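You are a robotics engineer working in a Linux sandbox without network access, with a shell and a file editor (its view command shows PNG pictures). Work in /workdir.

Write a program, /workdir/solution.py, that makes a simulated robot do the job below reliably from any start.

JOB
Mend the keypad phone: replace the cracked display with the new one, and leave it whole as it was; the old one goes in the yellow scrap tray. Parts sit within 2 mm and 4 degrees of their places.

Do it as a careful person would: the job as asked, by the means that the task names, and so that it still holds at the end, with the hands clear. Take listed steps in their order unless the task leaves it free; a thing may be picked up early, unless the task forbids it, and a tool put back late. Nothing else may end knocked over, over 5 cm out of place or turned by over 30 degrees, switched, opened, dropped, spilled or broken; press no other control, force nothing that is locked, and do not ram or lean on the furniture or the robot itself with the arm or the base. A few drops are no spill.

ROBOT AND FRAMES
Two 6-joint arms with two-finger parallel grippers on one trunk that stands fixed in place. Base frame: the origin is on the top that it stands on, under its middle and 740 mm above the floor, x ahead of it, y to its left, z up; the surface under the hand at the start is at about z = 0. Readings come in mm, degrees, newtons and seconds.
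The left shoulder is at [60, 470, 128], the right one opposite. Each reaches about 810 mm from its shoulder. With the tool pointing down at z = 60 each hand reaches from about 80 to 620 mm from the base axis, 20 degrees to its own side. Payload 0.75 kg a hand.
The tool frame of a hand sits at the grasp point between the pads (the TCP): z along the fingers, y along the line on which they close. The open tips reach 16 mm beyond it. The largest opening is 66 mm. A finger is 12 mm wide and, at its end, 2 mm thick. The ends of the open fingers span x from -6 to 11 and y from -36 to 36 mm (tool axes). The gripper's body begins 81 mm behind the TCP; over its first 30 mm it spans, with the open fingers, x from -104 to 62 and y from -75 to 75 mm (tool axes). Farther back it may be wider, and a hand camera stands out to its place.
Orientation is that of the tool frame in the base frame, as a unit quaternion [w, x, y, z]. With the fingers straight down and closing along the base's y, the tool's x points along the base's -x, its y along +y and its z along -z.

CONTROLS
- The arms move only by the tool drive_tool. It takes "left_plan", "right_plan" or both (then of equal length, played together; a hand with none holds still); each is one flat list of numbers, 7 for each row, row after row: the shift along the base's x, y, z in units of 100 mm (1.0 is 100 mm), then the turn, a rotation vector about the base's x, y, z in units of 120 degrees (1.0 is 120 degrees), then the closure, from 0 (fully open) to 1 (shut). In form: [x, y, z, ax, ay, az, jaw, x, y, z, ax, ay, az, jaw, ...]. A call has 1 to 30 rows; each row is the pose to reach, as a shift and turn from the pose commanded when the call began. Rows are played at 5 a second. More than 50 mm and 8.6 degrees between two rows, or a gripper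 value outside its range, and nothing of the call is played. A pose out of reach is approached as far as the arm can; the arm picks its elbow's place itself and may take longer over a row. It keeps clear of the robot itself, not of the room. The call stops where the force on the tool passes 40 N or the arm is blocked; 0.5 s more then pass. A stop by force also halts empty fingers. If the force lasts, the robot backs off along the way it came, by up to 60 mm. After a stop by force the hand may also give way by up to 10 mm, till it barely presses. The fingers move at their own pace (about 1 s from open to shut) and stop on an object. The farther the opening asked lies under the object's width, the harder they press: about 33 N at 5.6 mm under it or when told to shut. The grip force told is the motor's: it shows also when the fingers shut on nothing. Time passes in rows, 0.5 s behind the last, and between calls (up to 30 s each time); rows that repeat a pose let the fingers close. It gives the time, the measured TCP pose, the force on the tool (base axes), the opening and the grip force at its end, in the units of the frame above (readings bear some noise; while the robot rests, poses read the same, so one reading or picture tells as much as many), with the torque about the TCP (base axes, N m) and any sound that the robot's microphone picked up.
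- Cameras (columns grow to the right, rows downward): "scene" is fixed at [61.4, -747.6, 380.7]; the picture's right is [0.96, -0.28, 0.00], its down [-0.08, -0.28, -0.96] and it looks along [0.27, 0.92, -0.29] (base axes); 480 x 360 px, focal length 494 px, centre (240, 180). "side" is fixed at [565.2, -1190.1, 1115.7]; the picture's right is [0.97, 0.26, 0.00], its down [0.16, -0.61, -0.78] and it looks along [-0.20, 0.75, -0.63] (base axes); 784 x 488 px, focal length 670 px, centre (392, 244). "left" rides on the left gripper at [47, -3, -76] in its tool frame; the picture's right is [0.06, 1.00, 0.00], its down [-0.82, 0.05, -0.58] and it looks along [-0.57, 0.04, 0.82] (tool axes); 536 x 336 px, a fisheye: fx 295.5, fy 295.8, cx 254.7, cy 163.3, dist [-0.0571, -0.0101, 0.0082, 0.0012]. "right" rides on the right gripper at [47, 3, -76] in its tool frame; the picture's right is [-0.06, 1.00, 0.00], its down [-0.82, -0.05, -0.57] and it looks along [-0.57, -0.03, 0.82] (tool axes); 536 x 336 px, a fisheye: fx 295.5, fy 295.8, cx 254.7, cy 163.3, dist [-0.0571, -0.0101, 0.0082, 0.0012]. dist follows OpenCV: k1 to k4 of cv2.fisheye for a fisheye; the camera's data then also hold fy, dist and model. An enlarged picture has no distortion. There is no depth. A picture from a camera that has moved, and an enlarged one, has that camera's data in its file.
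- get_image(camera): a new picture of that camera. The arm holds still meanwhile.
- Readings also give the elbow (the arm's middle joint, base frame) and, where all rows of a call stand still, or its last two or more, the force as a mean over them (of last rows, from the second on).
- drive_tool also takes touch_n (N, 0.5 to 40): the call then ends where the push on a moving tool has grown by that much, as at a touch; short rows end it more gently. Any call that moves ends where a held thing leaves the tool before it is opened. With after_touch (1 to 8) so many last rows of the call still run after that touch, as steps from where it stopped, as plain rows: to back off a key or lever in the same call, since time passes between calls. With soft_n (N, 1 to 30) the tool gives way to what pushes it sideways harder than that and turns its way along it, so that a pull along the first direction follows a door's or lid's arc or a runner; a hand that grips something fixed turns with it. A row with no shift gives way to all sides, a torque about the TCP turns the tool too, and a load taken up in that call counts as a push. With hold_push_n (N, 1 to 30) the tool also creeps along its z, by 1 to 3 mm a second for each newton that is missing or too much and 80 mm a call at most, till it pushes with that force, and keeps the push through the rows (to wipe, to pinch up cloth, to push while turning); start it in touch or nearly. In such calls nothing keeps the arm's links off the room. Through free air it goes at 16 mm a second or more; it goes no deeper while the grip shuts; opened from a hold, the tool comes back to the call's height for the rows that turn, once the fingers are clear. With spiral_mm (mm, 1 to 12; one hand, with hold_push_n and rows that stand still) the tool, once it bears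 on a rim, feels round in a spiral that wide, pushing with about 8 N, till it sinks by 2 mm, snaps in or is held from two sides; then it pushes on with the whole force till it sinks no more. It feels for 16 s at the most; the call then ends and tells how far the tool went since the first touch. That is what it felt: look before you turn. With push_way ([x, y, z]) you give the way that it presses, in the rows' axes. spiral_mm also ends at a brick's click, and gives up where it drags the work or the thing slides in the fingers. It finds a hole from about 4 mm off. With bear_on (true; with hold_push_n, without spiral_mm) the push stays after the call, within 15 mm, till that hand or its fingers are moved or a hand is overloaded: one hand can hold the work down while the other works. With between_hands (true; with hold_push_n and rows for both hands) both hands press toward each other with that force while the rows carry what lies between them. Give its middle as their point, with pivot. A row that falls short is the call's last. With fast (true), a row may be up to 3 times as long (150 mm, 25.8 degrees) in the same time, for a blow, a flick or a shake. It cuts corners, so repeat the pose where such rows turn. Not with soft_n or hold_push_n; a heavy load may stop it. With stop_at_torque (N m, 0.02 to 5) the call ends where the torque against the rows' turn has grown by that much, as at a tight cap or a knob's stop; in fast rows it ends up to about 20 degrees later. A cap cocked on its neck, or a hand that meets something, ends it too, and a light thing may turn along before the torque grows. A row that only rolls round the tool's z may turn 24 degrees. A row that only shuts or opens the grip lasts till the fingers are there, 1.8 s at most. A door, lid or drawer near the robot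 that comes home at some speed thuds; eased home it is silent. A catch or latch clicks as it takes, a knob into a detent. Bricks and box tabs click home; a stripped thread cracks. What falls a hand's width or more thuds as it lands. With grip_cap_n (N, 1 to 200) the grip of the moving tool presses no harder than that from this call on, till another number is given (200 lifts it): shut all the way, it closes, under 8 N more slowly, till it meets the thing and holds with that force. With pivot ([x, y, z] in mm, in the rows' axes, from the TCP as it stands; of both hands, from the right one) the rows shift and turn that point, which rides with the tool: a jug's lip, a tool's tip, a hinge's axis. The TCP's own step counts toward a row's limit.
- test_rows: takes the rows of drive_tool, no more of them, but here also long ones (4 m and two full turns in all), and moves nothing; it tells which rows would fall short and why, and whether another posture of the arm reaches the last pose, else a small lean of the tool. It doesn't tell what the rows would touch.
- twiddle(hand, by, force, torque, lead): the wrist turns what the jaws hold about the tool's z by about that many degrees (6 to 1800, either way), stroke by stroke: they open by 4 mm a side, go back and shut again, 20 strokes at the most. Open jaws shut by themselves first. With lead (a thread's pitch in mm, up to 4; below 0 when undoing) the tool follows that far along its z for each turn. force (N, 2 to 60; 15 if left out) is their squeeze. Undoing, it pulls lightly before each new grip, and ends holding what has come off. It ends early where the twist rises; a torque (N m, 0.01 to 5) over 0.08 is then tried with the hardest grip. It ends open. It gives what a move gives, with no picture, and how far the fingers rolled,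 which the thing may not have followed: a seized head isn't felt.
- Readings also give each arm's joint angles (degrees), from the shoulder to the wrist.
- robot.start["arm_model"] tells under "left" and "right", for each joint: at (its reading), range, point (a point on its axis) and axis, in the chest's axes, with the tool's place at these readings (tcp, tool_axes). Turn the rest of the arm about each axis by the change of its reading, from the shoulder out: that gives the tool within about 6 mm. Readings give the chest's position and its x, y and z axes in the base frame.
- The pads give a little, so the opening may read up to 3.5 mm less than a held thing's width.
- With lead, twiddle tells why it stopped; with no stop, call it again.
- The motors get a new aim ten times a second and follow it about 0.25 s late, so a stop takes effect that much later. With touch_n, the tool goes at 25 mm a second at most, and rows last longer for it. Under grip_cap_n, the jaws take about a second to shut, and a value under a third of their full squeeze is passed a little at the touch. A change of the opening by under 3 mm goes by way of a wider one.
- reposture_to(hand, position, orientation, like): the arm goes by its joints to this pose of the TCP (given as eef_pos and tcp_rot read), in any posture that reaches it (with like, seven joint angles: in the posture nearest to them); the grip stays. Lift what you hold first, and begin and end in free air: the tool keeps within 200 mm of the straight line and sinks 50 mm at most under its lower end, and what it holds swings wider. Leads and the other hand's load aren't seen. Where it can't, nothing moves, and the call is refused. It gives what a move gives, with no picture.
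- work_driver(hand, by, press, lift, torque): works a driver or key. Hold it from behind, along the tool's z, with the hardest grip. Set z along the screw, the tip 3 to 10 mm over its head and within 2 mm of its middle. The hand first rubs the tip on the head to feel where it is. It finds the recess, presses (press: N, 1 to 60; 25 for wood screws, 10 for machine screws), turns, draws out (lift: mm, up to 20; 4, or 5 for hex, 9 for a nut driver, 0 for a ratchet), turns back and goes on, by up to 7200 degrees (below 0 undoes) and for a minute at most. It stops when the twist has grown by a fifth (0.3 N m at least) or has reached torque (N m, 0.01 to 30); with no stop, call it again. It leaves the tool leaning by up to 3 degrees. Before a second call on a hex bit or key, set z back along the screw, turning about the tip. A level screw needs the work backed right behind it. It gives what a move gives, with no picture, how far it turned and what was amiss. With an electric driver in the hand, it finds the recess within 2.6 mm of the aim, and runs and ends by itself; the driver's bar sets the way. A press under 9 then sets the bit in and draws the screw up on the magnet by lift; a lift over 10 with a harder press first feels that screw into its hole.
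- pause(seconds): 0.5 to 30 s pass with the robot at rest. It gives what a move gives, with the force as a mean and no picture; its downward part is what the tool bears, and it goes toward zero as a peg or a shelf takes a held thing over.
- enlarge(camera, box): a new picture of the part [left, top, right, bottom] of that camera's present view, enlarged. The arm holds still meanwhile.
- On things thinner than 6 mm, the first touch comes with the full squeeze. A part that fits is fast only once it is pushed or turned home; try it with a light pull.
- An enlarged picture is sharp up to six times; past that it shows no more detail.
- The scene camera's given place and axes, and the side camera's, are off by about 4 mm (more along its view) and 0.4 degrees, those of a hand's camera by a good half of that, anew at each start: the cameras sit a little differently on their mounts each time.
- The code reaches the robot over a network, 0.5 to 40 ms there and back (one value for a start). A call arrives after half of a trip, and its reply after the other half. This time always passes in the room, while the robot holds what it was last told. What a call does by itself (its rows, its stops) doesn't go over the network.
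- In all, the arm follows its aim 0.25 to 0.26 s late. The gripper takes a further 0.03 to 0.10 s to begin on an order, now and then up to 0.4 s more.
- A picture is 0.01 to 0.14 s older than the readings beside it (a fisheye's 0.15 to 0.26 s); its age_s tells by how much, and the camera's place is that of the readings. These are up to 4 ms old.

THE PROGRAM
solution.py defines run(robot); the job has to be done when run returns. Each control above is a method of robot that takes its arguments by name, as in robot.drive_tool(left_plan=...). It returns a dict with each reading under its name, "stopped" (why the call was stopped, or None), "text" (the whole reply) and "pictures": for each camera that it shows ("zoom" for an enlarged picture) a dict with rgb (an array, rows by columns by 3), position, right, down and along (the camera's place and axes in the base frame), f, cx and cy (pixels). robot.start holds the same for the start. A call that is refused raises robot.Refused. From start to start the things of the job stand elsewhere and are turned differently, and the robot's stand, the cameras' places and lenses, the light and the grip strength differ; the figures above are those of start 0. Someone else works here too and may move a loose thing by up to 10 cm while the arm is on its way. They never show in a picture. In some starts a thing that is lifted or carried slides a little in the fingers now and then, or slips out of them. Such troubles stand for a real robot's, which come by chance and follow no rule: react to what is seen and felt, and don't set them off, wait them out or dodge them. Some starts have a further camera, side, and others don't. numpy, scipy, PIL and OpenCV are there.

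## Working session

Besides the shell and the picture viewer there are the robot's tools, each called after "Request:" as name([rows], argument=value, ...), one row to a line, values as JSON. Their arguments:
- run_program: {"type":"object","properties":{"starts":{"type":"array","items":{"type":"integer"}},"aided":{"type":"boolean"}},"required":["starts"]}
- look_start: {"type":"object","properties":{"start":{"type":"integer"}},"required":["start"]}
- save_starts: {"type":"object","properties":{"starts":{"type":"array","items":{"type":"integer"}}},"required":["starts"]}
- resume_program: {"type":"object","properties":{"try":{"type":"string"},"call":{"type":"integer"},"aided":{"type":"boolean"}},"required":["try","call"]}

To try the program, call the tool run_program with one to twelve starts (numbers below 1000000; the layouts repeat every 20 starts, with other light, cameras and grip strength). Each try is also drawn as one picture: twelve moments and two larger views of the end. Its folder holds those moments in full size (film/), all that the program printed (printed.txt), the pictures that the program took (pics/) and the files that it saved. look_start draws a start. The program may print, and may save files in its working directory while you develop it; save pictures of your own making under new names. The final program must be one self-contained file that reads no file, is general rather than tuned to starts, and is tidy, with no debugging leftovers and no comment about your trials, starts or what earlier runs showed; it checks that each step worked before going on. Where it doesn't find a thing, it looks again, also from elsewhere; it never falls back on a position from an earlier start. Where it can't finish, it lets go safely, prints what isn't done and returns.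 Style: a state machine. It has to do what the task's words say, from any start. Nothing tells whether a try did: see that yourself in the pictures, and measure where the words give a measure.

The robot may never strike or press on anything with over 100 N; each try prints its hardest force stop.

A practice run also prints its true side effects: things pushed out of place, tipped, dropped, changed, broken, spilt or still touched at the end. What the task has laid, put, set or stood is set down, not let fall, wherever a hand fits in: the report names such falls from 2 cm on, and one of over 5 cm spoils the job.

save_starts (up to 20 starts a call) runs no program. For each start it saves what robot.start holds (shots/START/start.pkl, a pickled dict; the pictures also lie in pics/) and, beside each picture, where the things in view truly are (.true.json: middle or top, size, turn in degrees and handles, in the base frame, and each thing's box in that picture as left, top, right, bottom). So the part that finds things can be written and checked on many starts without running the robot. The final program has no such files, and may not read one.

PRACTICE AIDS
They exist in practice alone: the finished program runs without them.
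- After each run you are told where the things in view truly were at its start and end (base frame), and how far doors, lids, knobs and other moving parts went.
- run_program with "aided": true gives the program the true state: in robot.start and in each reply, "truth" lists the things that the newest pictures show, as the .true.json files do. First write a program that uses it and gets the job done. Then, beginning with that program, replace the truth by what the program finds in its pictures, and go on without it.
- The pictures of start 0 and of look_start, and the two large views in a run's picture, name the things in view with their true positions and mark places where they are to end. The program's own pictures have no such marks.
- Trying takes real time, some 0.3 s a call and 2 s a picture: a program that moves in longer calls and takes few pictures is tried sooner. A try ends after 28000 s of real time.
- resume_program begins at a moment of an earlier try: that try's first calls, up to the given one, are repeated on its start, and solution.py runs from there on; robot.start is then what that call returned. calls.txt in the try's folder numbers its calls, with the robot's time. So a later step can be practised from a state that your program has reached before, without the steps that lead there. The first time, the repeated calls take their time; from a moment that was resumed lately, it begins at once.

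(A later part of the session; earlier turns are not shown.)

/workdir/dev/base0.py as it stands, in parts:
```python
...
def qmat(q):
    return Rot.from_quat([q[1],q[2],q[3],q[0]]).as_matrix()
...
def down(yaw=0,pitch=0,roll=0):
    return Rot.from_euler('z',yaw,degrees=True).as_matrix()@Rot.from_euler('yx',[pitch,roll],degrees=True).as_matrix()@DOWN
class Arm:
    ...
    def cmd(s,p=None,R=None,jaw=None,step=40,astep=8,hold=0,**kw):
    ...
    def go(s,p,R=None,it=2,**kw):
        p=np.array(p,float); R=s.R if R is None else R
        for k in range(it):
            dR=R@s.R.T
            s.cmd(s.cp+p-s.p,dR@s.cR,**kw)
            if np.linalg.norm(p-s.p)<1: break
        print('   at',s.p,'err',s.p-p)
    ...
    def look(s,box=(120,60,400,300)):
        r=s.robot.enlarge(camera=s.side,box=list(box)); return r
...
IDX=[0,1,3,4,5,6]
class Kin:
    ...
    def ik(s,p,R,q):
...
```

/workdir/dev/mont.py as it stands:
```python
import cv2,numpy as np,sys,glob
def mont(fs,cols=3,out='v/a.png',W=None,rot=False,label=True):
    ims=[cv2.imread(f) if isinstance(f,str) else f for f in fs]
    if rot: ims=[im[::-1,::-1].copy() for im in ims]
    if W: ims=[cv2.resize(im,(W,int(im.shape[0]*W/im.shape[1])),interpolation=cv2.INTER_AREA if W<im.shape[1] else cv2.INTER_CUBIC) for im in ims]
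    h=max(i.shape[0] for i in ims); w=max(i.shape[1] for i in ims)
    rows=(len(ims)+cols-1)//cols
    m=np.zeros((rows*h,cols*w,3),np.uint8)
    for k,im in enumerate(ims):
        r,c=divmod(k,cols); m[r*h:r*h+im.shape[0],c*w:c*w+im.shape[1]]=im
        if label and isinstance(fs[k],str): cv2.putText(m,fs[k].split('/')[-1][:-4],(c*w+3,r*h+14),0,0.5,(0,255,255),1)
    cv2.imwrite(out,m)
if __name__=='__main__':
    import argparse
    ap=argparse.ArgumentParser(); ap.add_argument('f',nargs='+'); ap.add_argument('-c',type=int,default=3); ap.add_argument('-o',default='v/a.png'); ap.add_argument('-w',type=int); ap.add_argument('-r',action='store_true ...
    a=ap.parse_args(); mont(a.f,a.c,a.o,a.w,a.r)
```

```bash
cd /workdir; cat > dev/an1.py <<'EOF'
import sys; sys.path.insert(0,'dev')
from base0 import *
am,ch,log=pickle.load(open('runs/005_start0/log.pkl','rb'))
K=Kin({'arm_model':am,'chest position':ch},'left')
prev=None
for d in log:
    q=K.ik(d['p'],d['R'],d['q'][IDX]); qc=K.ik(d['cp'],d['cR'],q)
    dq=np.zeros(6) if prev is None else qc-prev; prev=qc
    if d['tag'][0]=='j':
        j=int(d['tag'][1]); print(d['tag'],'%.2f'%(q-qc)[j],end=' | ' if d['tag'][3:]!='0' else '\n')
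    else: print(d['tag'].ljust(8),'q-qc',q-qc,'step',np.round(dq,0),'ik-read',q-d['q'][IDX])
EOF
python3 dev/an1.py
```

```text
start    q-qc [0. 0. 0. 0. 0. 0.] step [0. 0. 0. 0. 0. 0.] ik-read [-0.02  0.   -0.    0.07 -0.09 -0.1 ]
a        q-qc [-0.98  0.2  -0.07  1.    0.77 -0.16] step [ 23.  14.  -7.  -0.  -8. -67.] ik-read [ 0.04 -0.   -0.08 -0.01  0.02  0.12]
b        q-qc [-0.84 -0.14  0.46  1.02  0.79 -1.1 ] step [ 2. 10. -5.  0. -6.  2.] ik-read [-0.04  0.04  0.01  0.01  0.01  0.06]
b2       q-qc [-0.76  0.02  0.34  0.95  0.54 -1.  ] step [-0.  0. -0.  0.  0. -0.] ik-read [ 0.04 -0.11  0.09 -0.07 -0.05  0.06]
j0 2.5 -0.72 | j0 2.7 -0.91 | j0 2.9 -0.77 | j0 2.0 -0.10 | j0 1 -0.23 | j0 0 -0.36
j0 -1 -0.20 | j0 -2 -0.23 | j0 -2.5 -0.18 | j0 -2.7 -0.03 | j0 -2.9 -0.07 | j0 -1 -0.71 | j0 0 -0.66
j1 2.5 -0.12 | j1 2.7 -0.30 | j1 2.9 -0.23 | j1 2.0 0.60 | j1 1 1.46 | j1 0 1.40
j1 -1 1.55 | j1 -2 1.68 | j1 -2.5 1.24 | j1 -2.7 1.38 | j1 -2.9 1.41 | j1 -1 -0.33 | j1 0 -0.16
j2 2.5 -0.48 | j2 2.7 -0.43 | j2 2.9 -0.25 | j2 2.0 0.42 | j2 1 0.58 | j2 0 0.98
j2 -1 0.73 | j2 -2 0.64 | j2 -2.5 0.37 | j2 -2.7 0.40 | j2 -2.9 0.35 | j2 -1 0.10 | j2 0 -0.10
j3 2.5 0.77 | j3 2.7 0.50 | j3 2.9 0.73 | j3 2.0 1.29 | j3 1 1.22 | j3 0 1.25
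j3 -1 1.41 | j3 -2 1.29 | j3 -2.5 1.22 | j3 -2.7 1.52 | j3 -2.9 1.07 | j3 -1 0.84 | j3 0 0.76
j4 2.5 0.14 | j4 2.7 0.39 | j4 2.9 0.07 | j4 2.0 0.74 | j4 1 0.54 | j4 0 0.92
j4 -1 0.61 | j4 -2 0.60 | j4 -2.5 0.56 | j4 -2.7 0.33 | j4 -2.9 0.60 | j4 -1 0.52 | j4 0 0.31
j5 2.5 -1.20 | j5 2.7 -1.03 | j5 2.9 -1.03 | j5 2.0 -0.15 | j5 1 -0.40 | j5 0 -0.23
j5 -1 -0.29 | j5 -2 -0.42 | j5 -2.5 -0.42 | j5 -2.7 -0.20 | j5 -2.9 -0.49 | j5 -1 -1.26 | j5 0 -1.13
r        q-qc [-0.86 -0.26  0.71  1.41  0.5  -0.63] step [ 1.  5. -7. -5.  2. -7.] ik-read [ 0.03  0.04 -0.02 -0.01  0.07 -0.06]
r        q-qc [-0.49  1.3  -0.65  0.69  0.59 -1.07] step [ -7. -10.  11.   9.   4.   9.] ik-read [-0.    0.05 -0.09 -0.06  0.12  0.05]
r        q-qc [-5.59 -7.11 14.52  1.63 -4.26  3.57] step [  5.  23. -42.  -6.  17. -10.] ik-read [ 0.    0.   -0.03  0.09 -0.05 -0.02]
r        q-qc [-1.86 -2.77  6.27  2.66 -1.4   1.01] step [  4. -20.  42.   0. -25.   4.] ik-read [ 0.    0.09 -0.03  0.02  0.17  0.1 ]
r        q-qc [-1.22 -5.23  9.55  2.24 -3.68  1.3 ] step [ -4.   2. -15.   0.  13.  13.] ik-read [-0.03 -0.09  0.05 -0.03 -0.11  0.03]
r        q-qc [-1.32 -4.63  7.53  2.18 -2.27  1.55] step [-2.  2.  6.  4. -9. -8.] ik-read [ 0.05  0.06  0.1   0.04 -0.09  0.12]
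r        q-qc [-1.85 -2.57  4.86  2.72 -0.51  1.05] step [ -1. -16.  16.  -1.   1.  -8.] ik-read [-0.02  0.02 -0.04  0.05 -0.01 -0.06]
r        q-qc [-1.98 -4.74  8.37  2.79 -2.49  0.56] step [  4.  13. -13.  -1.  -4.  15.] ik-read [-0.06 -0.03  0.01  0.04  0.02 -0.  ]
r        q-qc [-2.32 -2.87  5.44  2.3  -1.31  1.35] step [  2. -12.  15.   2.   6. -11.] ik-read [-0.01  0.03 -0.03  0.08  0.03  0.01]
r        q-qc [-1.59 -4.67  8.96  2.28 -2.92  1.02] step [ -0.  16. -21.   3.  -1.  11.] ik-read [-0.04 -0.02  0.03 -0.07  0.11  0.04]
r        q-qc [-1.57 -4.02  7.22  2.82 -2.62  1.84] step [ 1. -1.  5. -6. -6. -2.] ik-read [-0.01 -0.07  0.09  0.06 -0.1  -0.1 ]
r        q-qc [-1.37 -2.78  4.9   2.92 -0.92  1.27] step [ -1. -19.  27.  -4.  -6.  -9.] ik-read [ 0.04  0.01  0.03 -0.    0.01 -0.01]
r        q-qc [-2.01 -4.13  6.32  3.14 -1.22 -0.14] step [-4.  1. -4. -1.  2.  3.] ik-read [ 0.04  0.03 -0.02  0.03  0.02 -0.04]
r        q-qc [-1.68 -4.72  8.99  2.39 -3.14  1.45] step [ -4.  17. -29.   3.  12.  -4.] ik-read [-0.03 -0.02  0.04  0.02 -0.03 -0.01]
r        q-qc [-2.22 -3.02  5.47  2.66 -1.18  0.03] step [  4. -15.  24.   2. -12.  13.] ik-read [ 0.01 -0.04 -0.04  0.04 -0.06  0.03]
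r        q-qc [-1.98 -4.21  6.96  2.73 -1.82  0.9 ] step [-7.  7. -3. -5.  2. -6.] ik-read [ 0.02  0.07  0.   -0.02  0.    0.02]
r        q-qc [-2.24 -3.2   5.75  2.21 -1.39  0.54] step [  7. -13.   8.   9.   3.   3.] ik-read [-0.    0.04  0.03 -0.02 -0.05  0.06]
r        q-qc [-1.98 -3.99  6.32  2.97 -0.91  0.64] step [ -6.   8.  -4.  -6.  -8. -10.] ik-read [ 0.05  0.02 -0.01 -0.03 -0.04  0.15]
r        q-qc [-1.86 -3.85  6.9   2.1  -1.33  1.44] step [10.  0. -4.  7. 11. -3.] ik-read [-0.05  0.07 -0.09  0.1   0.   -0.04]
r        q-qc [-1.73 -4.43  8.31  2.55 -2.26  1.9 ] step [ -7.  13. -24.  -2.  12.  -6.] ik-read [ 0.04  0.05  0.05  0.09  0.01 -0.03]
r        q-qc [-1.82 -3.12  6.81  2.62 -1.86  0.78] step [  5.  -7.  12.   2. -11.  15.] ik-read [-0.04 -0.02  0.12  0.08 -0.11 -0.04]
r        q-qc [-1.01 -4.72  9.16  2.57 -2.94  2.09] step [ -4.  15. -15.  -4.   2.  -8.] ik-read [-0.01 -0.01  0.14  0.02 -0.16 -0.04]
r        q-qc [-1.62 -2.91  6.77  2.52 -1.98  1.01] step [-1. -9. 14. -2. -3.  2.] ik-read [ 0.07  0.03  0.04 -0.07 -0.06  0.05]
r        q-qc [-1.4  -5.51 10.62  1.99 -3.42  1.23] step [ -2.   9. -18.   4.  12.   1.] ik-read [-0.02  0.04 -0.03  0.06 -0.   -0.01]
r        q-qc [-2.29 -2.97  5.33  3.13 -1.09  0.08] step [  5. -23.  43.  -5. -27.  11.] ik-read [ 0.02 -0.06  0.05 -0.01 -0.07  0.02]
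r        q-qc [-1.37 -4.97  8.3   2.46 -2.84  1.03] step [  9.   8. -14.   2.   4.   5.] ik-read [-0.04  0.03  0.    0.05 -0.09 -0.04]
r        q-qc [-0.54 -5.37 11.74  2.32 -3.35  1.77] step [-11.  17. -38.   3.  23. -24.] ik-read [ 0.01  0.02  0.01 -0.02 -0.1   0.1 ]
r        q-qc [-2.23 -2.37  4.15  3.07  0.08 -0.5 ] step [  0. -30.  49.  -3. -22.   6.] ik-read [-0.04  0.05  0.01  0.   -0.04 -0.1 ]
r        q-qc [-1.7  -4.78  8.42  1.98 -2.41  0.3 ] step [ -3.  19. -23.   6.   8.   9.] ik-read [ 0.   -0.03  0.06 -0.01 -0.03 -0.03]
r        q-qc [-2.18 -3.35  6.5   2.68 -2.15  0.79] step [ 0. -6.  5. -8.  4.  1.] ik-read [ 0.02  0.01 -0.05 -0.11 -0.01  0.06]
```

```bash
cd /workdir; cat > dev/an1.py <<'EOF'
import sys; sys.path.insert(0,'dev')
from base0 import *
am,ch,log=pickle.load(open('runs/005_start0/log.pkl','rb'))
K=Kin({'arm_model':am,'chest position':ch},'left')
for d in [x for x in log if x['tag']=='r'][:5]:
    q=K.ik(d['p'],d['R'],d['q'][IDX]); qc=K.ik(d['cp'],d['cR'],q)
    print(d['cp'],d['p'],q,qc,d['t'])
for d in log[1:18]:
    print(d['tag'],d['cp'],d['p'],d['q'][IDX],d['F'],d['t'])
print({k:v for k,v in log[2]['pic'].items() if k!='rgb'})
EOF
python3 dev/an1.py; python3 dev/mont.py -c 3 $(ls runs/005_start0/pics/*zoom.png | sed -n '1p;56p;60p')
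```

```text
[279.44  17.77  82.46] [279.8  23.6  80.8] [ 65.33  32.24  71.28  -3.91  77.87 -32.86] [ 66.18  32.49  70.57  -5.32  77.37 -32.23] 64.2
[275.8   82.13 112.62] [277.4  82.2 106. ] [ 58.9   23.65  80.81   4.14  81.62 -23.85] [ 59.39  22.35  81.47   3.45  81.03 -22.78] 65.3
[305.89 -15.3  123.78] [330.  36. 116.] [ 58.4   38.2   54.17  -0.71  93.65 -29.22] [ 63.99  45.31  39.65  -2.34  97.91 -32.79] 66.4
[238.97  39.18  81.7 ] [234.6  65.1  73.1] [ 66.5   22.89  88.37   0.42  71.67 -27.5 ] [ 68.36  25.66  82.11  -2.23  73.06 -28.5 ] 67.6
[276.85  33.71 139.83] [266.7  59.4 134. ] [ 63.17  22.71  76.55   0.27  82.79 -14.57] [ 64.39  27.94  67.    -1.97  86.47 -15.87] 68.8
a [263.  80. 150.] [265.5  83.9 148.9] [ 61.5  17.   82.5   1.   81.5 -27.8] [-1.4  3.4 -1. ] 3.0
b [263.  35.  90.] [264.1  40.9  88.9] [ 64.2  27.1  78.2   1.   75.8 -26.2] [-0.7  3.5 -1.3] 3.9
b2 [263.  35.  90.] [264.3  39.5  88.2] [ 64.2  27.4  78.    1.   75.6 -26.1] [-1.9  3.8 -0.5] 7.1
j0 2.5 [243.83  26.56  90.  ] [245.6  30.3  87.5] [ 66.8  27.5  77.8   0.9  75.7 -26. ] [-1.1  3.7  0.4] 7.8
j0 2.7 [242.28  25.92  90.  ] [245.6  30.1  87.6] [ 66.8  27.5  77.8   0.9  75.7 -26. ] [-0.3  2.  -0.3] 8.5
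j0 2.9 [240.73  25.29  90.  ] [243.   29.   87.5] [ 67.1  27.5  77.8   0.9  75.7 -25.7] [-0.5  3.1 -0.5] 9.2
j0 2.0 [247.69  28.18  90.  ] [245.   28.9  87.5] [ 66.9  27.5  77.8   0.9  75.4 -25.7] [-1.   0.2 -0.2] 9.9
j0 1 [255.38  31.52  90.  ] [252.9  33.4  87.6] [ 65.8  27.6  77.7   1.   75.7 -25.8] [-1.8  3.3 -0.4] 10.8
j0 0 [263.  35.  90.] [262.1  35.6  87.6] [ 64.7  27.6  77.8   1.   75.2 -25.8] [ 0.8 -1.5  0.3] 11.4
j0 -1 [270.56  38.61  90.  ] [268.3  39.3  87.5] [ 63.8  27.6  77.8   1.   75.4 -25.8] [-1.4  0.8 -0.2] 12.2
j0 -2 [278.06  42.35  90.  ] [276.   43.1  87.5] [ 62.7  27.6  77.8   1.   75.4 -25.8] [0.9 0.4 0.2] 12.9
j0 -2.5 [281.79  44.27  90.  ] [279.2  45.1  87.3] [ 62.3  27.6  77.8   1.   75.4 -25.8] [-0.9  0.8 -0.2] 13.7
j0 -2.7 [283.27  45.05  90.  ] [279.6  45.2  87.3] [ 62.3  27.6  77.8   1.   75.4 -25.8] [-0.2  0.7 -0.1] 14.4
j0 -2.9 [284.75  45.83  90.  ] [281.6  46.   87.3] [ 62.   27.6  77.8   1.   75.4 -25.8] [0.3 0.1 0.2] 15.1
j0 -1 [270.56  38.61  90.  ] [272.3  41.1  87.3] [ 63.3  27.6  77.8   1.   75.4 -25.8] [ 0.6 -0.6  0.5] 15.8
j0 0 [263.  35.  90.] [264.5  37.3  87.2] [ 64.3  27.6  77.8   1.   75.2 -25.9] [ 1.  -1.8  0.8] 16.5
j1 2.5 [262.1   36.92  69.09] [263.2  40.   70. ] [ 64.3  29.6  77.9   1.   75.5 -25.8] [-0.7  2.9  0. ] 17.3
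{'position': array([262.6,  87.7, 165.5]), 'right': array([ 1.  ,  0.06, -0.02]), 'down': array([ 0.06, -0.82,  0.57]), 'along': array([ 0.01, -0.57, -0.82]), 'f': 419.8, 'cx': 267.1, 'cy': 338.5, 'age_s': 0.218}
```

View /workdir/v/a.png

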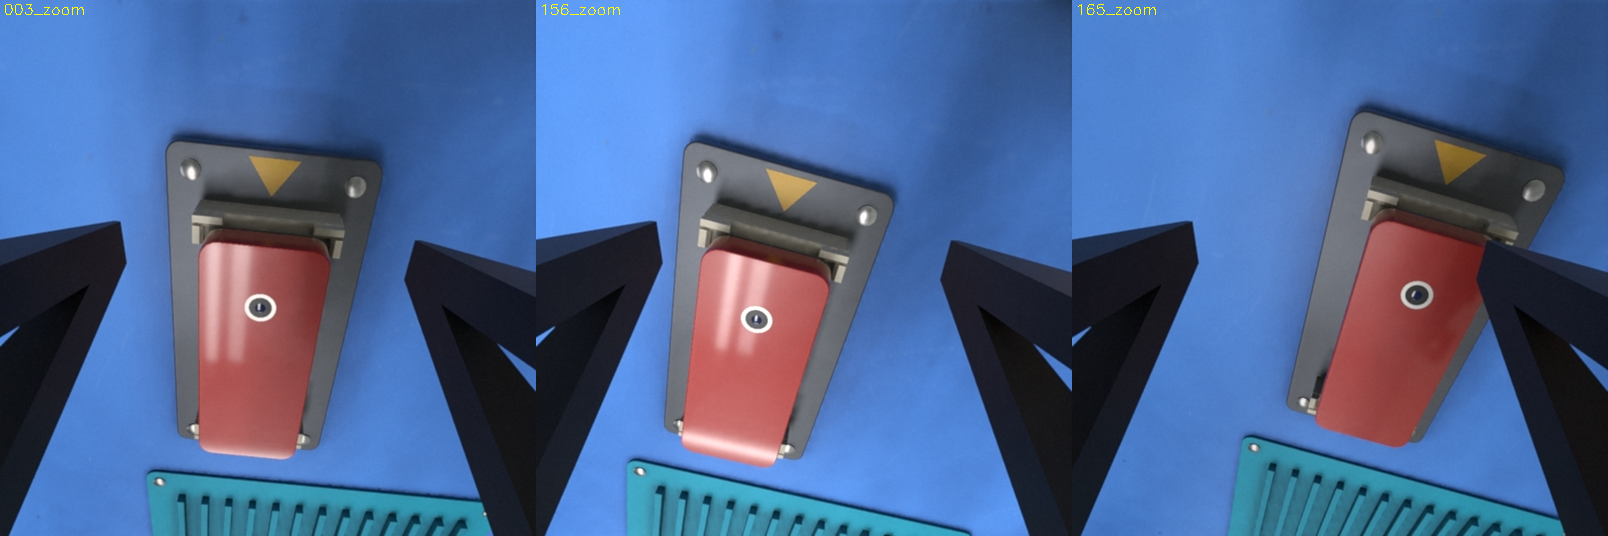

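```bash
cd /workdir; cat > dev/vis0.py <<'EOF'
import sys; sys.path.insert(0,'/workdir/dev')
from base0 import *
import json
from scipy.optimize import least_squares
from mont import mont
def load(f):
    d=json.load(open(f[:-4]+'.json')); d={k:(np.array(v) if isinstance(v,list) else v) for k,v in d.items()}
    d['rgb']=cv2.imread(f)[:,:,::-1].copy(); return d
def campose(p):
    R=np.array([p['right'],p['down'],p['along']]).T
    return np.array(p['position'],float),Rot.from_matrix(R).as_matrix()
def proj(p,X,pose=None):
    t,R=pose or campose(p); c=(np.asarray(X,float)-t)@R
    return np.stack([p['f']*c[...,0]/c[...,2]+p['cx']-.5,p['f']*c[...,1]/c[...,2]+p['cy']-.5],-1)
def back(p,uv,z,pose=None):
    t,R=pose or campose(p); uv=np.asarray(uv,float)
    d=np.stack([(uv[...,0]+.5-p['cx'])/p['f'],(uv[...,1]+.5-p['cy'])/p['f'],np.ones(uv.shape[:-1])],-1)@R.T
    return t+d*((z-t[2])/d[...,2])[...,None]
def rect(p,z,xr,yr,s=5,pose=None,grid=10,gain=1):
    # columns: y, rows: x
    ys=np.arange(yr[0],yr[1],1/s); xs=np.arange(xr[0],xr[1],1/s)
    Y,X=np.meshgrid(ys,xs); uv=proj(p,np.stack([X,Y,0*X+z],-1),pose).astype(np.float32)
    im=cv2.remap(p['rgb'][:,:,::-1],uv[...,0],uv[...,1],cv2.INTER_CUBIC)
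    if gain!=1: im=(255*(im/255.)**(1/gain)).astype(np.uint8)
    im=np.ascontiguousarray(im)
    if grid:
        o=im.copy()
        for y in np.arange(np.ceil(yr[0]/grid)*grid,yr[1],grid):
            c=int(round((y-yr[0])*s)); cv2.line(o,(c,0),(c,im.shape[0]),(0,255,255),1)
        for x in np.arange(np.ceil(xr[0]/grid)*grid,xr[1],grid):
            c=int(round((x-xr[0])*s)); cv2.line(o,(0,c),(im.shape[1],c),(0,255,255),1)
        im=cv2.addWeighted(im,.8,o,.2,0)
        for y in np.arange(np.ceil(yr[0]/grid)*grid,yr[1],grid): cv2.putText(im,'%d'%y,(int(round((y-yr[0])*s))+1,10),0,.35,(0,255,255))
        for x in np.arange(np.ceil(xr[0]/grid)*grid,xr[1],grid): cv2.putText(im,'%d'%x,(1,int(round((x-xr[0])*s))-2),0,.35,(0,255,255))
    return im
EOF
cat dev/base0.py > solution.py; cat >> solution.py <<'EOF'
def aim(A,X,size):
    """enlarge round a base point"""
    pic=A.robot.start['pictures'][A.side]
    p0=np.array(A.robot.start[A.side+'_eef_pos']); R0=qmat(A.robot.start[A.side+'_tcp_rot'])
    Rc=R0.T@np.array([pic['right'],pic['down'],pic['along']]).T; tc=R0.T@(pic['position']-p0)
    c=Rc.T@(A.R.T@(np.array(X)-A.p)-tc)
    uv=cv2.fisheye.projectPoints(c.reshape(1,1,3),np.zeros(3),np.zeros(3),np.array([[pic['f'],0,pic['cx']],[0,pic['fy'],pic['cy']],[0,0,1]]),pic['dist'])[0].ravel()
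    h=size/2; u=np.clip(uv[0],h,536-h); v=np.clip(uv[1],h,336-h)
    return A.look([int(u-h),int(v-h),int(u+h),int(v+h)])
def view(A,X,yaw,pitch,dist,sizes=(200,)):
    R=down(yaw,pitch)
    d=R@np.array([-0.57,0,0.82])
    p=np.array(X)-d*dist-R@np.array([47,0,-76])
    A.go(p,R,it=1)
    for s in sizes: aim(A,X,s)
def run(robot):
    L=Arm(robot,'left'); R=Arm(robot,'right')
    L.show=R.show=lambda tag='':None
    L.cmd([300,330,230])
    X=[263,-20,15]
    for yaw,pitch,dist in [(0,0,200),(0,-20,200),(30,0,200),(60,0,200),(90,0,200),(90,20,220),(90,30,230),(130,0,200),(170,0,200)]:
        view(R,X,yaw,pitch,dist,(230,))
    R.cmd([280,-200,200],down(90))
    view(R,[320,-230,0],90,20,300,(320,))
    view(R,[320,-230,0],0,0,250,(320,))
    R.cmd([250,-330,230],down(0))
    for yaw,pitch,dist in [(0,0,200),(-45,0,200),(-90,0,200),(-90,20,220),(-90,30,230),(-130,0,200)]:
        view(L,X,yaw,pitch,dist,(230,))
    for yaw,pitch,dist in [(-90,0,170),(-90,25,170),(0,0,170),(0,-25,200)]:
        view(L,[233,170,12],yaw,pitch,dist,(140,))
EOF
```

```text
(no output)
```

Request:
run_program(starts=[0])

```text
start 0: the program ran to its end; ended at 39 s after 45 calls; force stops 0; side effects: none; picture: runs/006_start0/film.png
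truly, at the start (base frame, mm): new display middle [233.0, 170.0, 14.0], turned -90.0 degrees; front shell middle [263.0, -20.0, 24.0], turned -90.0 degrees; battery cover middle [263.0, -20.0, 29.0], turned -90.0 degrees; yellow scrap tray top [368.0, 195.0, 4.0], turned 90.0 degrees; scrap tray middle [368.0, 195.0, 12.0], turned -90.0 degrees; leaflet middle [580.0, -48.0, 133.0], turned -86.0 degrees; wide camera middle [335.0, -435.0, 15.0], turned -90.0 degrees; loudspeaker middle [279.0, -435.0, 15.0], turned -90.0 degrees; card reader middle [391.0, -435.0, 15.0], turned -90.0 degrees; headphone socket middle [223.0, -435.0, 16.0], turned -90.0 degrees; zoom camera middle [335.0, -493.0, 15.0], turned -90.0 degrees; camera bezel middle [391.0, -493.0, 15.0], turned -90.0 degrees; vibration motor middle [279.0, -493.0, 15.0], turned -90.0 degrees; small parts board middle [316.0, -493.0, 7.0], turned -90.0 degrees
truly, at the end (base frame, mm): new display middle [233.0, 170.0, 14.0], turned -90.0 degrees; front shell middle [263.0, -20.0, 24.0], turned -90.0 degrees; battery cover middle [263.0, -20.0, 29.0], turned -90.0 degrees; yellow scrap tray top [368.0, 195.0, 4.0], turned 90.0 degrees; headphone socket middle [223.0, -435.0, 16.0], turned -90.0 degrees; loudspeaker middle [279.0, -435.0, 15.0], turned -90.0 degrees; scrap tray middle [368.0, 195.0, 12.0], turned -90.0 degrees; wide camera middle [335.0, -435.0, 15.0], turned -90.0 degrees; earpiece middle [223.0, -493.0, 15.0], turned -90.0 degrees; vibration motor middle [279.0, -493.0, 15.0], turned -90.0 degrees; card reader middle [391.0, -435.0, 15.0], turned -90.0 degrees; zoom camera middle [335.0, -493.0, 15.0], turned -90.0 degrees; small parts board middle [316.0, -493.0, 7.0], turned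 -90.0 degrees; camera bezel middle [391.0, -493.0, 15.0], turned -90.0 degrees; selfie camera middle [223.0, -551.0, 15.0], turned -90.0 degrees; port board middle [279.0, -551.0, 15.0], turned -90.0 degrees
   at [195.2 -21.6 109.2] err [-0.8 -1.6  6.2]
   at [168.9 -19.5  76. ] err [-1.04  0.5   1.22]
   at [205.2 -58.7  87. ] err [  0.22  -5.2  -16.  ]
   at [229.  -71.9 107.6] err [-0.5   6.12  4.6 ]
   at [261.2 -89.8 108.2] err [-1.8 -2.8  5.2]
   at [266.  -59.1 139.7] err [ 3.   -1.14 -0.22]
   at [263.8 -39.7 151.4] err [ 0.8  -3.17 -3.16]
   at [305.5 -70.2  96.5] err [-0.57  1.12 -6.5 ]
   at [325.6 -33.3 108.3] err [-3.38 -1.67  5.3 ]
   at [ 317.4 -291.   204.6] err [-2.6  -2.62  2.44]
   at [ 228.9 -230.1  129.4] err [ 4.4 -0.1  0.4]
   at [192.2 -11.3  96.5] err [-3.8  8.7 -6.5]
   at [213.9  22.6  97.8] err [-1.72 -4.78 -5.2 ]
   at [262.4  48.9 102. ] err [-0.6  1.9 -1. ]
   at [265.9  16.7 148.9] err [ 2.9  -1.26  8.98]
   at [266.6  12.9 149.2] err [ 3.6  16.37 -5.36]
   at [303.8  31.2  94.2] err [-2.27 -0.12 -8.8 ]
   at [232.  218.3  85.9] err [-1.  -1.6 10.5]
   at [232.9 194.1  91.6] err [-0.1   5.67  1.05]
   at [184.5 167.1  74.4] err [ 1.4 -2.9 -1. ]
   at [134.8 167.5  69. ] err [-0.29 -2.5   5.56]
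```

```bash
cd /workdir; ls runs/006_start0/pics/*zoom.png | xargs -n1 basename | tr '\n' ' '; python3 dev/mont.py -r -c 4 -w 480 $(ls runs/006_start0/pics/*zoom.png | sed -n '1,3p;5,7p;10,12p;15p;18p;20p')
```

```text
003_zoom.png 005_zoom.png 008_zoom.png 010_zoom.png 012_zoom.png 014_zoom.png 016_zoom.png 019_zoom.png 021_zoom.png 025_zoom.png 027_zoom.png 031_zoom.png 033_zoom.png 035_zoom.png 037_zoom.png 040_zoom.png 042_zoom.png 044_zoom.png 046_zoom.png 049_zoom.png 051_zoom.png 
```

View /workdir/v/a.png

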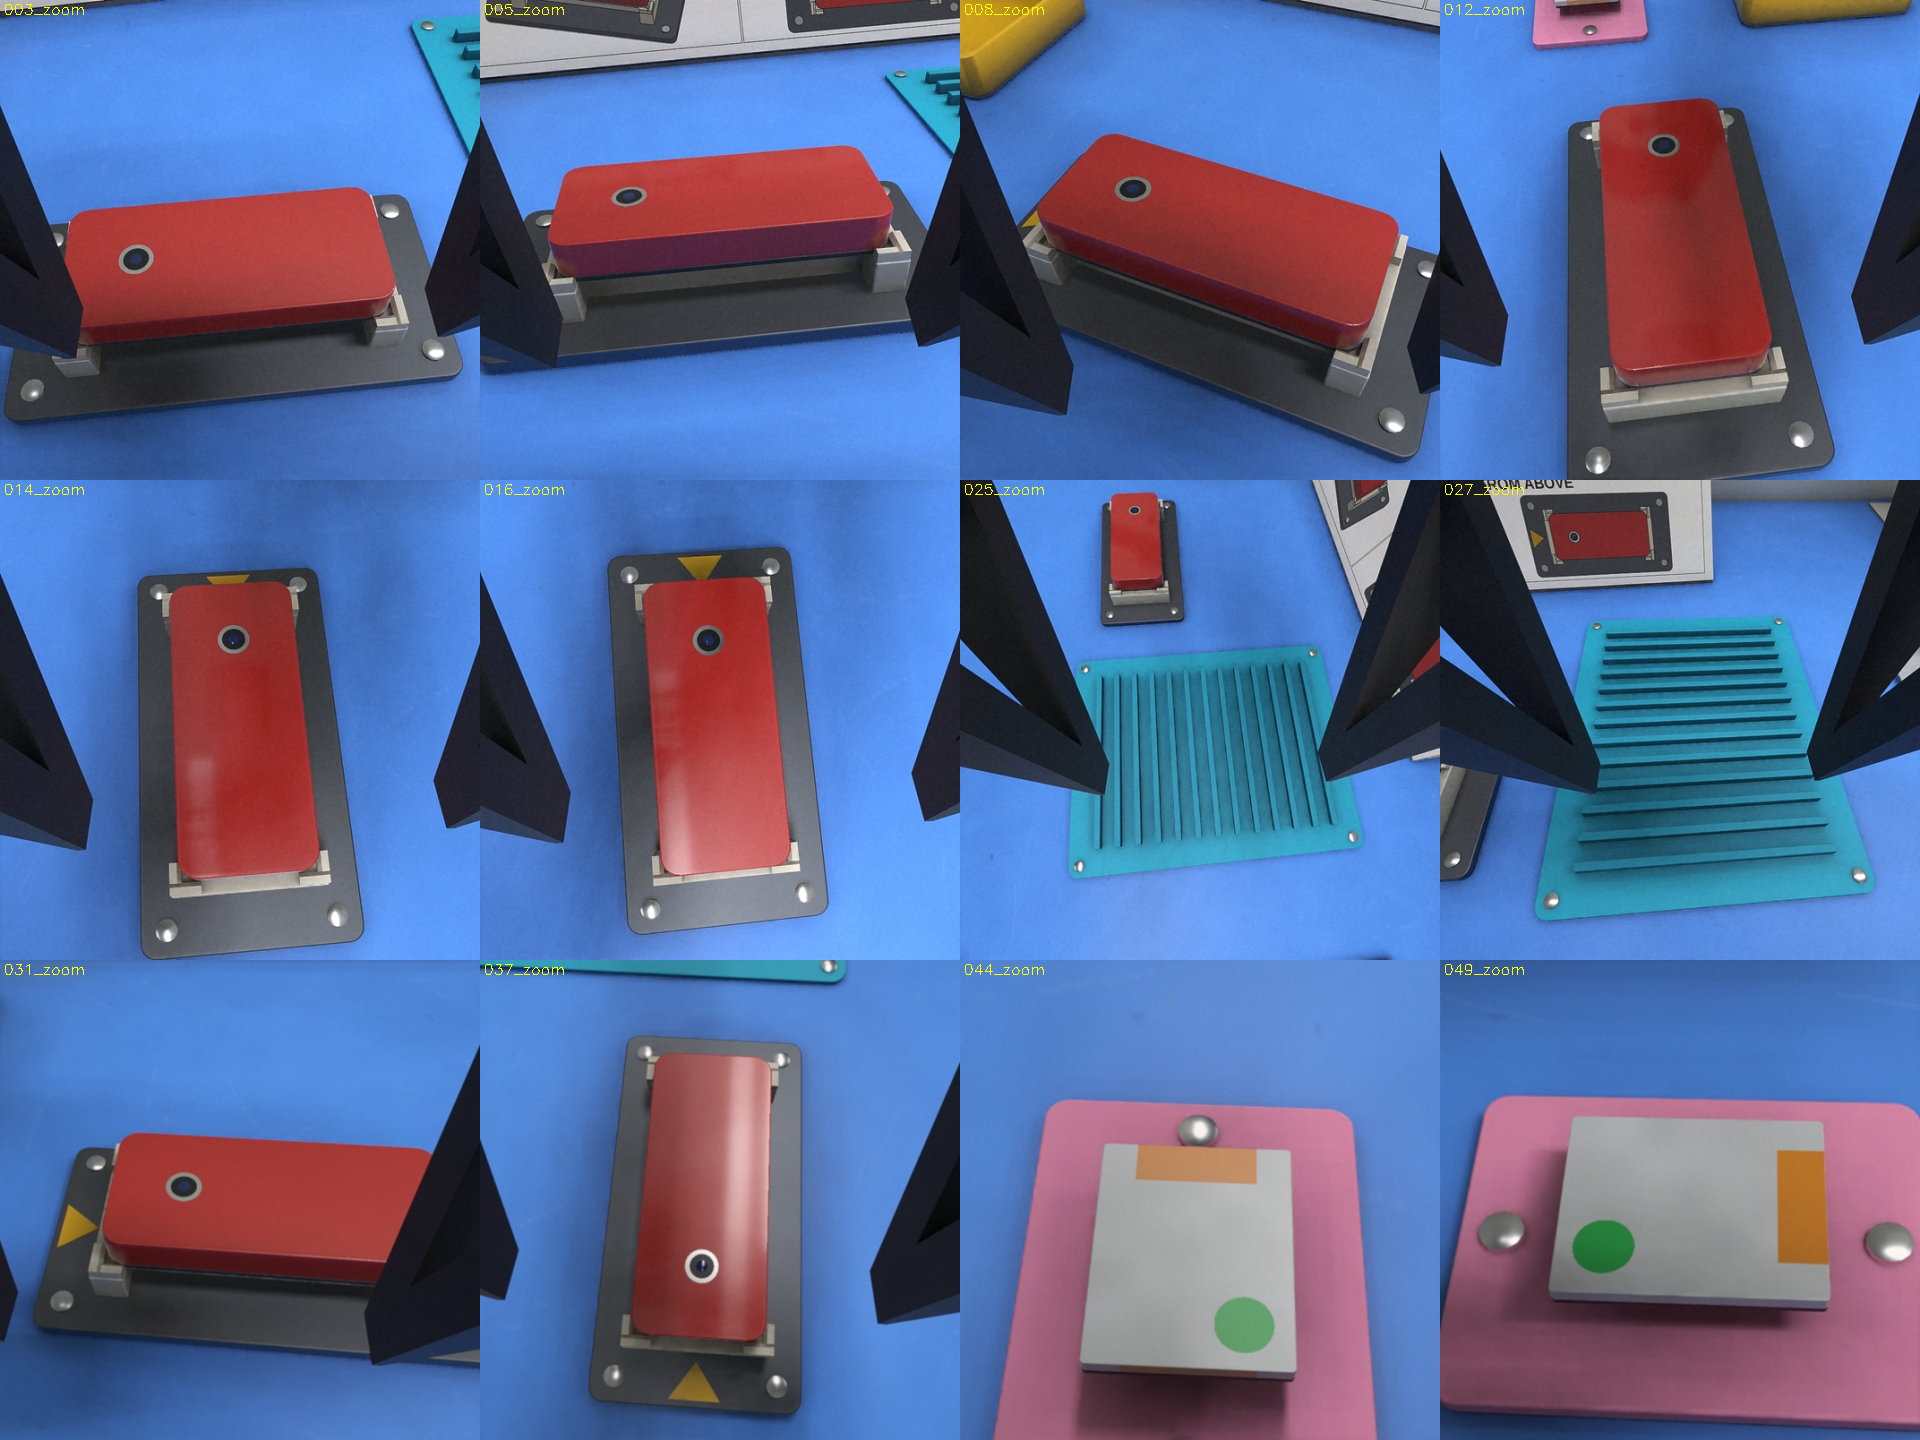

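```bash
cd /workdir; cat >> dev/vis0.py <<'EOF'
def rr(w,l,r,step=2.5,cx=0,cy=0,n=None):
    """rounded rectangle outline; points and outward normals"""
    P=[];N=[]
    nx,ny=n or (int(w/step),int(l/step))
    for k,(sx,sy) in enumerate([(1,1),(-1,1),(-1,-1),(1,-1)]):
        if r>0.8:
            for a in np.radians(90*k+np.array([15,45,75])):
                nn=np.array([np.cos(a),np.sin(a)]); P.append(np.array([sx*(w/2-r),sy*(l/2-r)])+r*nn); N.append(nn)
    e=max(r,0.8)
    for s in (1,-1):
        for t in np.linspace(-1,1,ny): P.append([s*w/2,t*(l/2-e)]); N.append([s,0])
        for t in np.linspace(-1,1,nx): P.append([t*(w/2-e),s*l/2]); N.append([0,s])
    return np.array(P)+[cx,cy],np.array(N,float)
def prism(P,N,z0,z1,cam,b=0):
    face=((cam[:2]-P)*N).sum(1)>0
    X=np.c_[P-b*N,np.where(face,z0+b,z1-b)]
    return X,np.c_[N,0*face],face
def imnormal(p,X,N,pose):
    T=np.cross([0,0,1.],N); u=proj(p,X,pose); t=proj(p,X+T*.1,pose)-u; t/=np.linalg.norm(t,axis=1)[:,None]
    n=np.c_[t[:,1],-t[:,0]]; s=np.sign(((proj(p,X+N*.1,pose)-u)*n).sum(1)); return u,n*s[:,None]
def search(img,u,n,R,c):
    """img float; c colour direction inside minus outside"""
    k=np.arange(-R,R+.01,.5); t=np.c_[-n[:,1],n[:,0]]
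    pr=0
    for o in (-1.5,0,1.5):
        xy=(u[:,None]+k[None,:,None]*n[:,None]+o*t[:,None]).astype(np.float32)
        pr=pr+cv2.remap(img,xy[...,0],xy[...,1],cv2.INTER_LINEAR,borderMode=cv2.BORDER_REPLICATE)/3
    f=pr@np.array(c,np.float32)
    from scipy.ndimage import gaussian_filter1d
    g=-gaussian_filter1d(f,2,axis=1,order=1,mode='nearest')*2
    i=np.argmax((g*np.exp(-(k/R)**2))[:,1:-1],1)+1; a=np.arange(len(u))
    for _ in range(2):
        i=np.clip(i+(g[a,i+1]>g[a,i])-(g[a,i-1]>g[a,i]).astype(int),1,len(k)-2)
    den=g[a,i-1]-2*g[a,i]+g[a,i+1]; d=k[i]+.5*np.clip(.5*(g[a,i-1]-g[a,i+1])/np.minimum(den,-1e-6),-1,1)
    H,W=img.shape[:2]; ok=(u[:,0]>3)&(u[:,0]<W-4)&(u[:,1]>3)&(u[:,1]<H-4)
    return d,g[a,i]*ok,pr,k
def perturb(pose,x):
    t,R=pose; return t+x[:3],Rot.from_rotvec(x[3:6],degrees=True).as_matrix()@R
def draw(p,us,s=2):
    im=cv2.resize(p['rgb'][:,:,::-1],None,fx=s,fy=s,interpolation=cv2.INTER_CUBIC)
    for u,col in us:
        for x,y in u:
            if abs(x)<5000 and abs(y)<5000: cv2.circle(im,(int(((x+.5)*s-.5)*16),int(((y+.5)*s-.5)*16)),20,col,-1,cv2.LINE_AA,4)
    return im
EOF
cat > dev/ba1.py <<'EOF'
from vis0 import *
import glob
fs=[f'runs/006_start0/pics/{k:03d}_zoom.png' for k in (3,5,8,10,12,14,16,19,21,31,33,35,37,40,42)]
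pics=[load(f) for f in fs]; C=np.array([263,-20,0.])
poses=[(campose(p)[0]-C,campose(p)[1]) for p in pics]
G=dict(w=76.,l=156.,h=4.,r=5.,cy=0.,pb=.5,rc=7.,cb=.5,ringy=33.,ringr=5.,cw=48.,cl=112.)
def model(G,cam):
    P,N=rr(G['w'],G['l'],G['r'],cy=G['cy'],n=(25,50)); X1,N1,f1=prism(P,N,0,G['h'],cam,G['pb'])
    P,N=rr(G['cw'],G['cl'],G['rc'],n=(18,40)); X2,N2,f2=prism(P,N,22,36,cam,G['cb'])
    a=np.linspace(0,2*np.pi,24,endpoint=False); N3=np.c_[np.cos(a),np.sin(a),0*a]; X3=N3*G['ringr']+[0,G['ringy'],36]
    return [(X1,N1,G['pb'],(0,0,-1.)),(X2,N2,G['cb'],(1,-1.,0)),(X3,N3,0,(-1,1.,0))]
def measure(p,pose,R):
    img=p['rgb'].astype(np.float32); out=[]
    for X,N,b,c in model(G,pose[0]):
        u,n=imnormal(p,X,N,pose); z=((X-pose[0])@pose[1])[:,2]; u=u+n*(b*p['f']/z)[:,None]
        d,g,pr,k=search(img,u,n,R,c); out.append((u+n*d[:,None],n,g>4))
    return out
def resid(p,pose,m,G,cam):
    r=[]
    for (X,N,b,c),(e,n,ok) in zip(model(G,cam),m):
        z=((X-pose[0])@pose[1])[:,2]
        r.append((((proj(p,X,pose)-e)*n).sum(1)+b*p['f']/z)[ok])
    return np.concatenate(r)
for i,p in enumerate(pics):
    p0=poses[i]
    for R in (60,40,25,15,8):
        m=measure(p,poses[i],R)
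        s=least_squares(lambda x:np.r_[resid(p,perturb(poses[i],x),m,G,poses[i][0]),x[3:]*10],np.zeros(6),loss='cauchy',f_scale=R/6)
        poses[i]=perturb(poses[i],s.x)
keys=['w','l','h','r','cy','pb','rc','cb','ringy','ringr']
for R in (14,10,6,4,3):
    ms=[measure(p,po,R) for p,po in zip(pics,poses)]
    def F(x):
        g=dict(G,**dict(zip(keys,x[:len(keys)])))
        return np.concatenate([resid(p,perturb(po,x[len(keys)+6*i:]),m,g,po[0]) for i,(p,po,m) in enumerate(zip(pics,poses,ms))])
    s=least_squares(F,np.r_[[G[k] for k in keys],np.zeros(6*len(pics))],loss='cauchy',f_scale=R/10,max_nfev=8)
    G.update(zip(keys,s.x)); poses=[perturb(po,s.x[len(keys)+6*i:]) for i,po in enumerate(poses)]
    print(R,{k:round(float(v),2) for k,v in G.items()},np.median(np.abs(s.fun)))
for f,p,po in zip(fs,pics,poses):
    t,R=campose(p); print(f[-12:],po[0]+C-t,Rot.from_matrix(po[1]@R.T).as_rotvec(degrees=True))
pickle.dump((fs,poses),open('v/poses6.pkl','wb'))
mont([draw(p,[(proj(p,X,po),(0,255,0)) for X,N,b,c in model(G,po[0])],1) for p,po in list(zip(pics,poses))[::2]],4,W=400)
EOF
time python3 dev/ba1.py
```

```text
14 {'w': 81.16, 'l': 160.62, 'h': 1.18, 'r': 6.95, 'cy': 0.2, 'pb': -0.16, 'rc': 7.7, 'cb': 1.86, 'ringy': 32.44, 'ringr': 5.6, 'cw': 48.0, 'cl': 112.0} 0.916085906870375
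10 {'w': 86.01, 'l': 166.3, 'h': 5.31, 'r': 6.85, 'cy': 0.88, 'pb': 5.74, 'rc': 7.67, 'cb': 0.68, 'ringy': 31.57, 'ringr': 5.92, 'cw': 48.0, 'cl': 112.0} 0.6176615440709861
6 {'w': 85.88, 'l': 167.14, 'h': 4.6, 'r': 6.08, 'cy': 0.18, 'pb': 3.95, 'rc': 7.39, 'cb': 0.75, 'ringy': 30.92, 'ringr': 6.05, 'cw': 48.0, 'cl': 112.0} 0.3474483560399886
4 {'w': 85.63, 'l': 166.7, 'h': 5.26, 'r': 6.5, 'cy': 0.16, 'pb': 3.84, 'rc': 7.3, 'cb': 0.72, 'ringy': 30.97, 'ringr': 6.06, 'cw': 48.0, 'cl': 112.0} 0.2070574740371287
3 {'w': 84.43, 'l': 164.77, 'h': 6.06, 'r': 6.46, 'cy': 0.06, 'pb': 1.96, 'rc': 7.3, 'cb': 0.99, 'ringy': 30.92, 'ringr': 6.03, 'cw': 48.0, 'cl': 112.0} 0.10684893716527122
003_zoom.png [35.53 -0.87 25.49] [ 0.08  7.64 -2.52]
005_zoom.png [7.72 5.76 1.63] [ 0.97  1.83 -2.43]
008_zoom.png [-9.27 10.88 -7.36] [ 0.57 -3.19 -3.94]
010_zoom.png [-4.69  8.33 -1.09] [-0.3   0.32 -4.66]
012_zoom.png [-5.16  3.99 -1.16] [-0.07 -0.31 -3.3 ]
014_zoom.png [-2.82 -5.18 -7.16] [ 3.26 -1.02 -1.97]
016_zoom.png [-1.53 -0.94 -4.49] [ 1.44 -1.35 -1.85]
019_zoom.png [-10.53   4.36   6.78] [-2.08 -1.84 -4.02]
021_zoom.png [-31.66   1.9   23.77] [ -0.92 -11.15  -3.51]
031_zoom.png [41.3   8.67 32.09] [ 0.6  13.31  2.39]
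033_zoom.png [18.99 -1.79  8.69] [0.17 7.23 2.34]
035_zoom.png [ -5.19 -24.33  37.81] [10.17 -2.84 -0.44]
037_zoom.png [ 1.06 -0.71 -6.81] [-0.83  0.98  0.93]
040_zoom.png [ 2.93 -1.25 -3.89] [-0.55  0.73  1.1 ]
042_zoom.png [-11.29   0.03   1.89] [ 0.44 -0.83  3.16]
real	0m32.414s
user	0m35.042s
sys	0m0.148s
```

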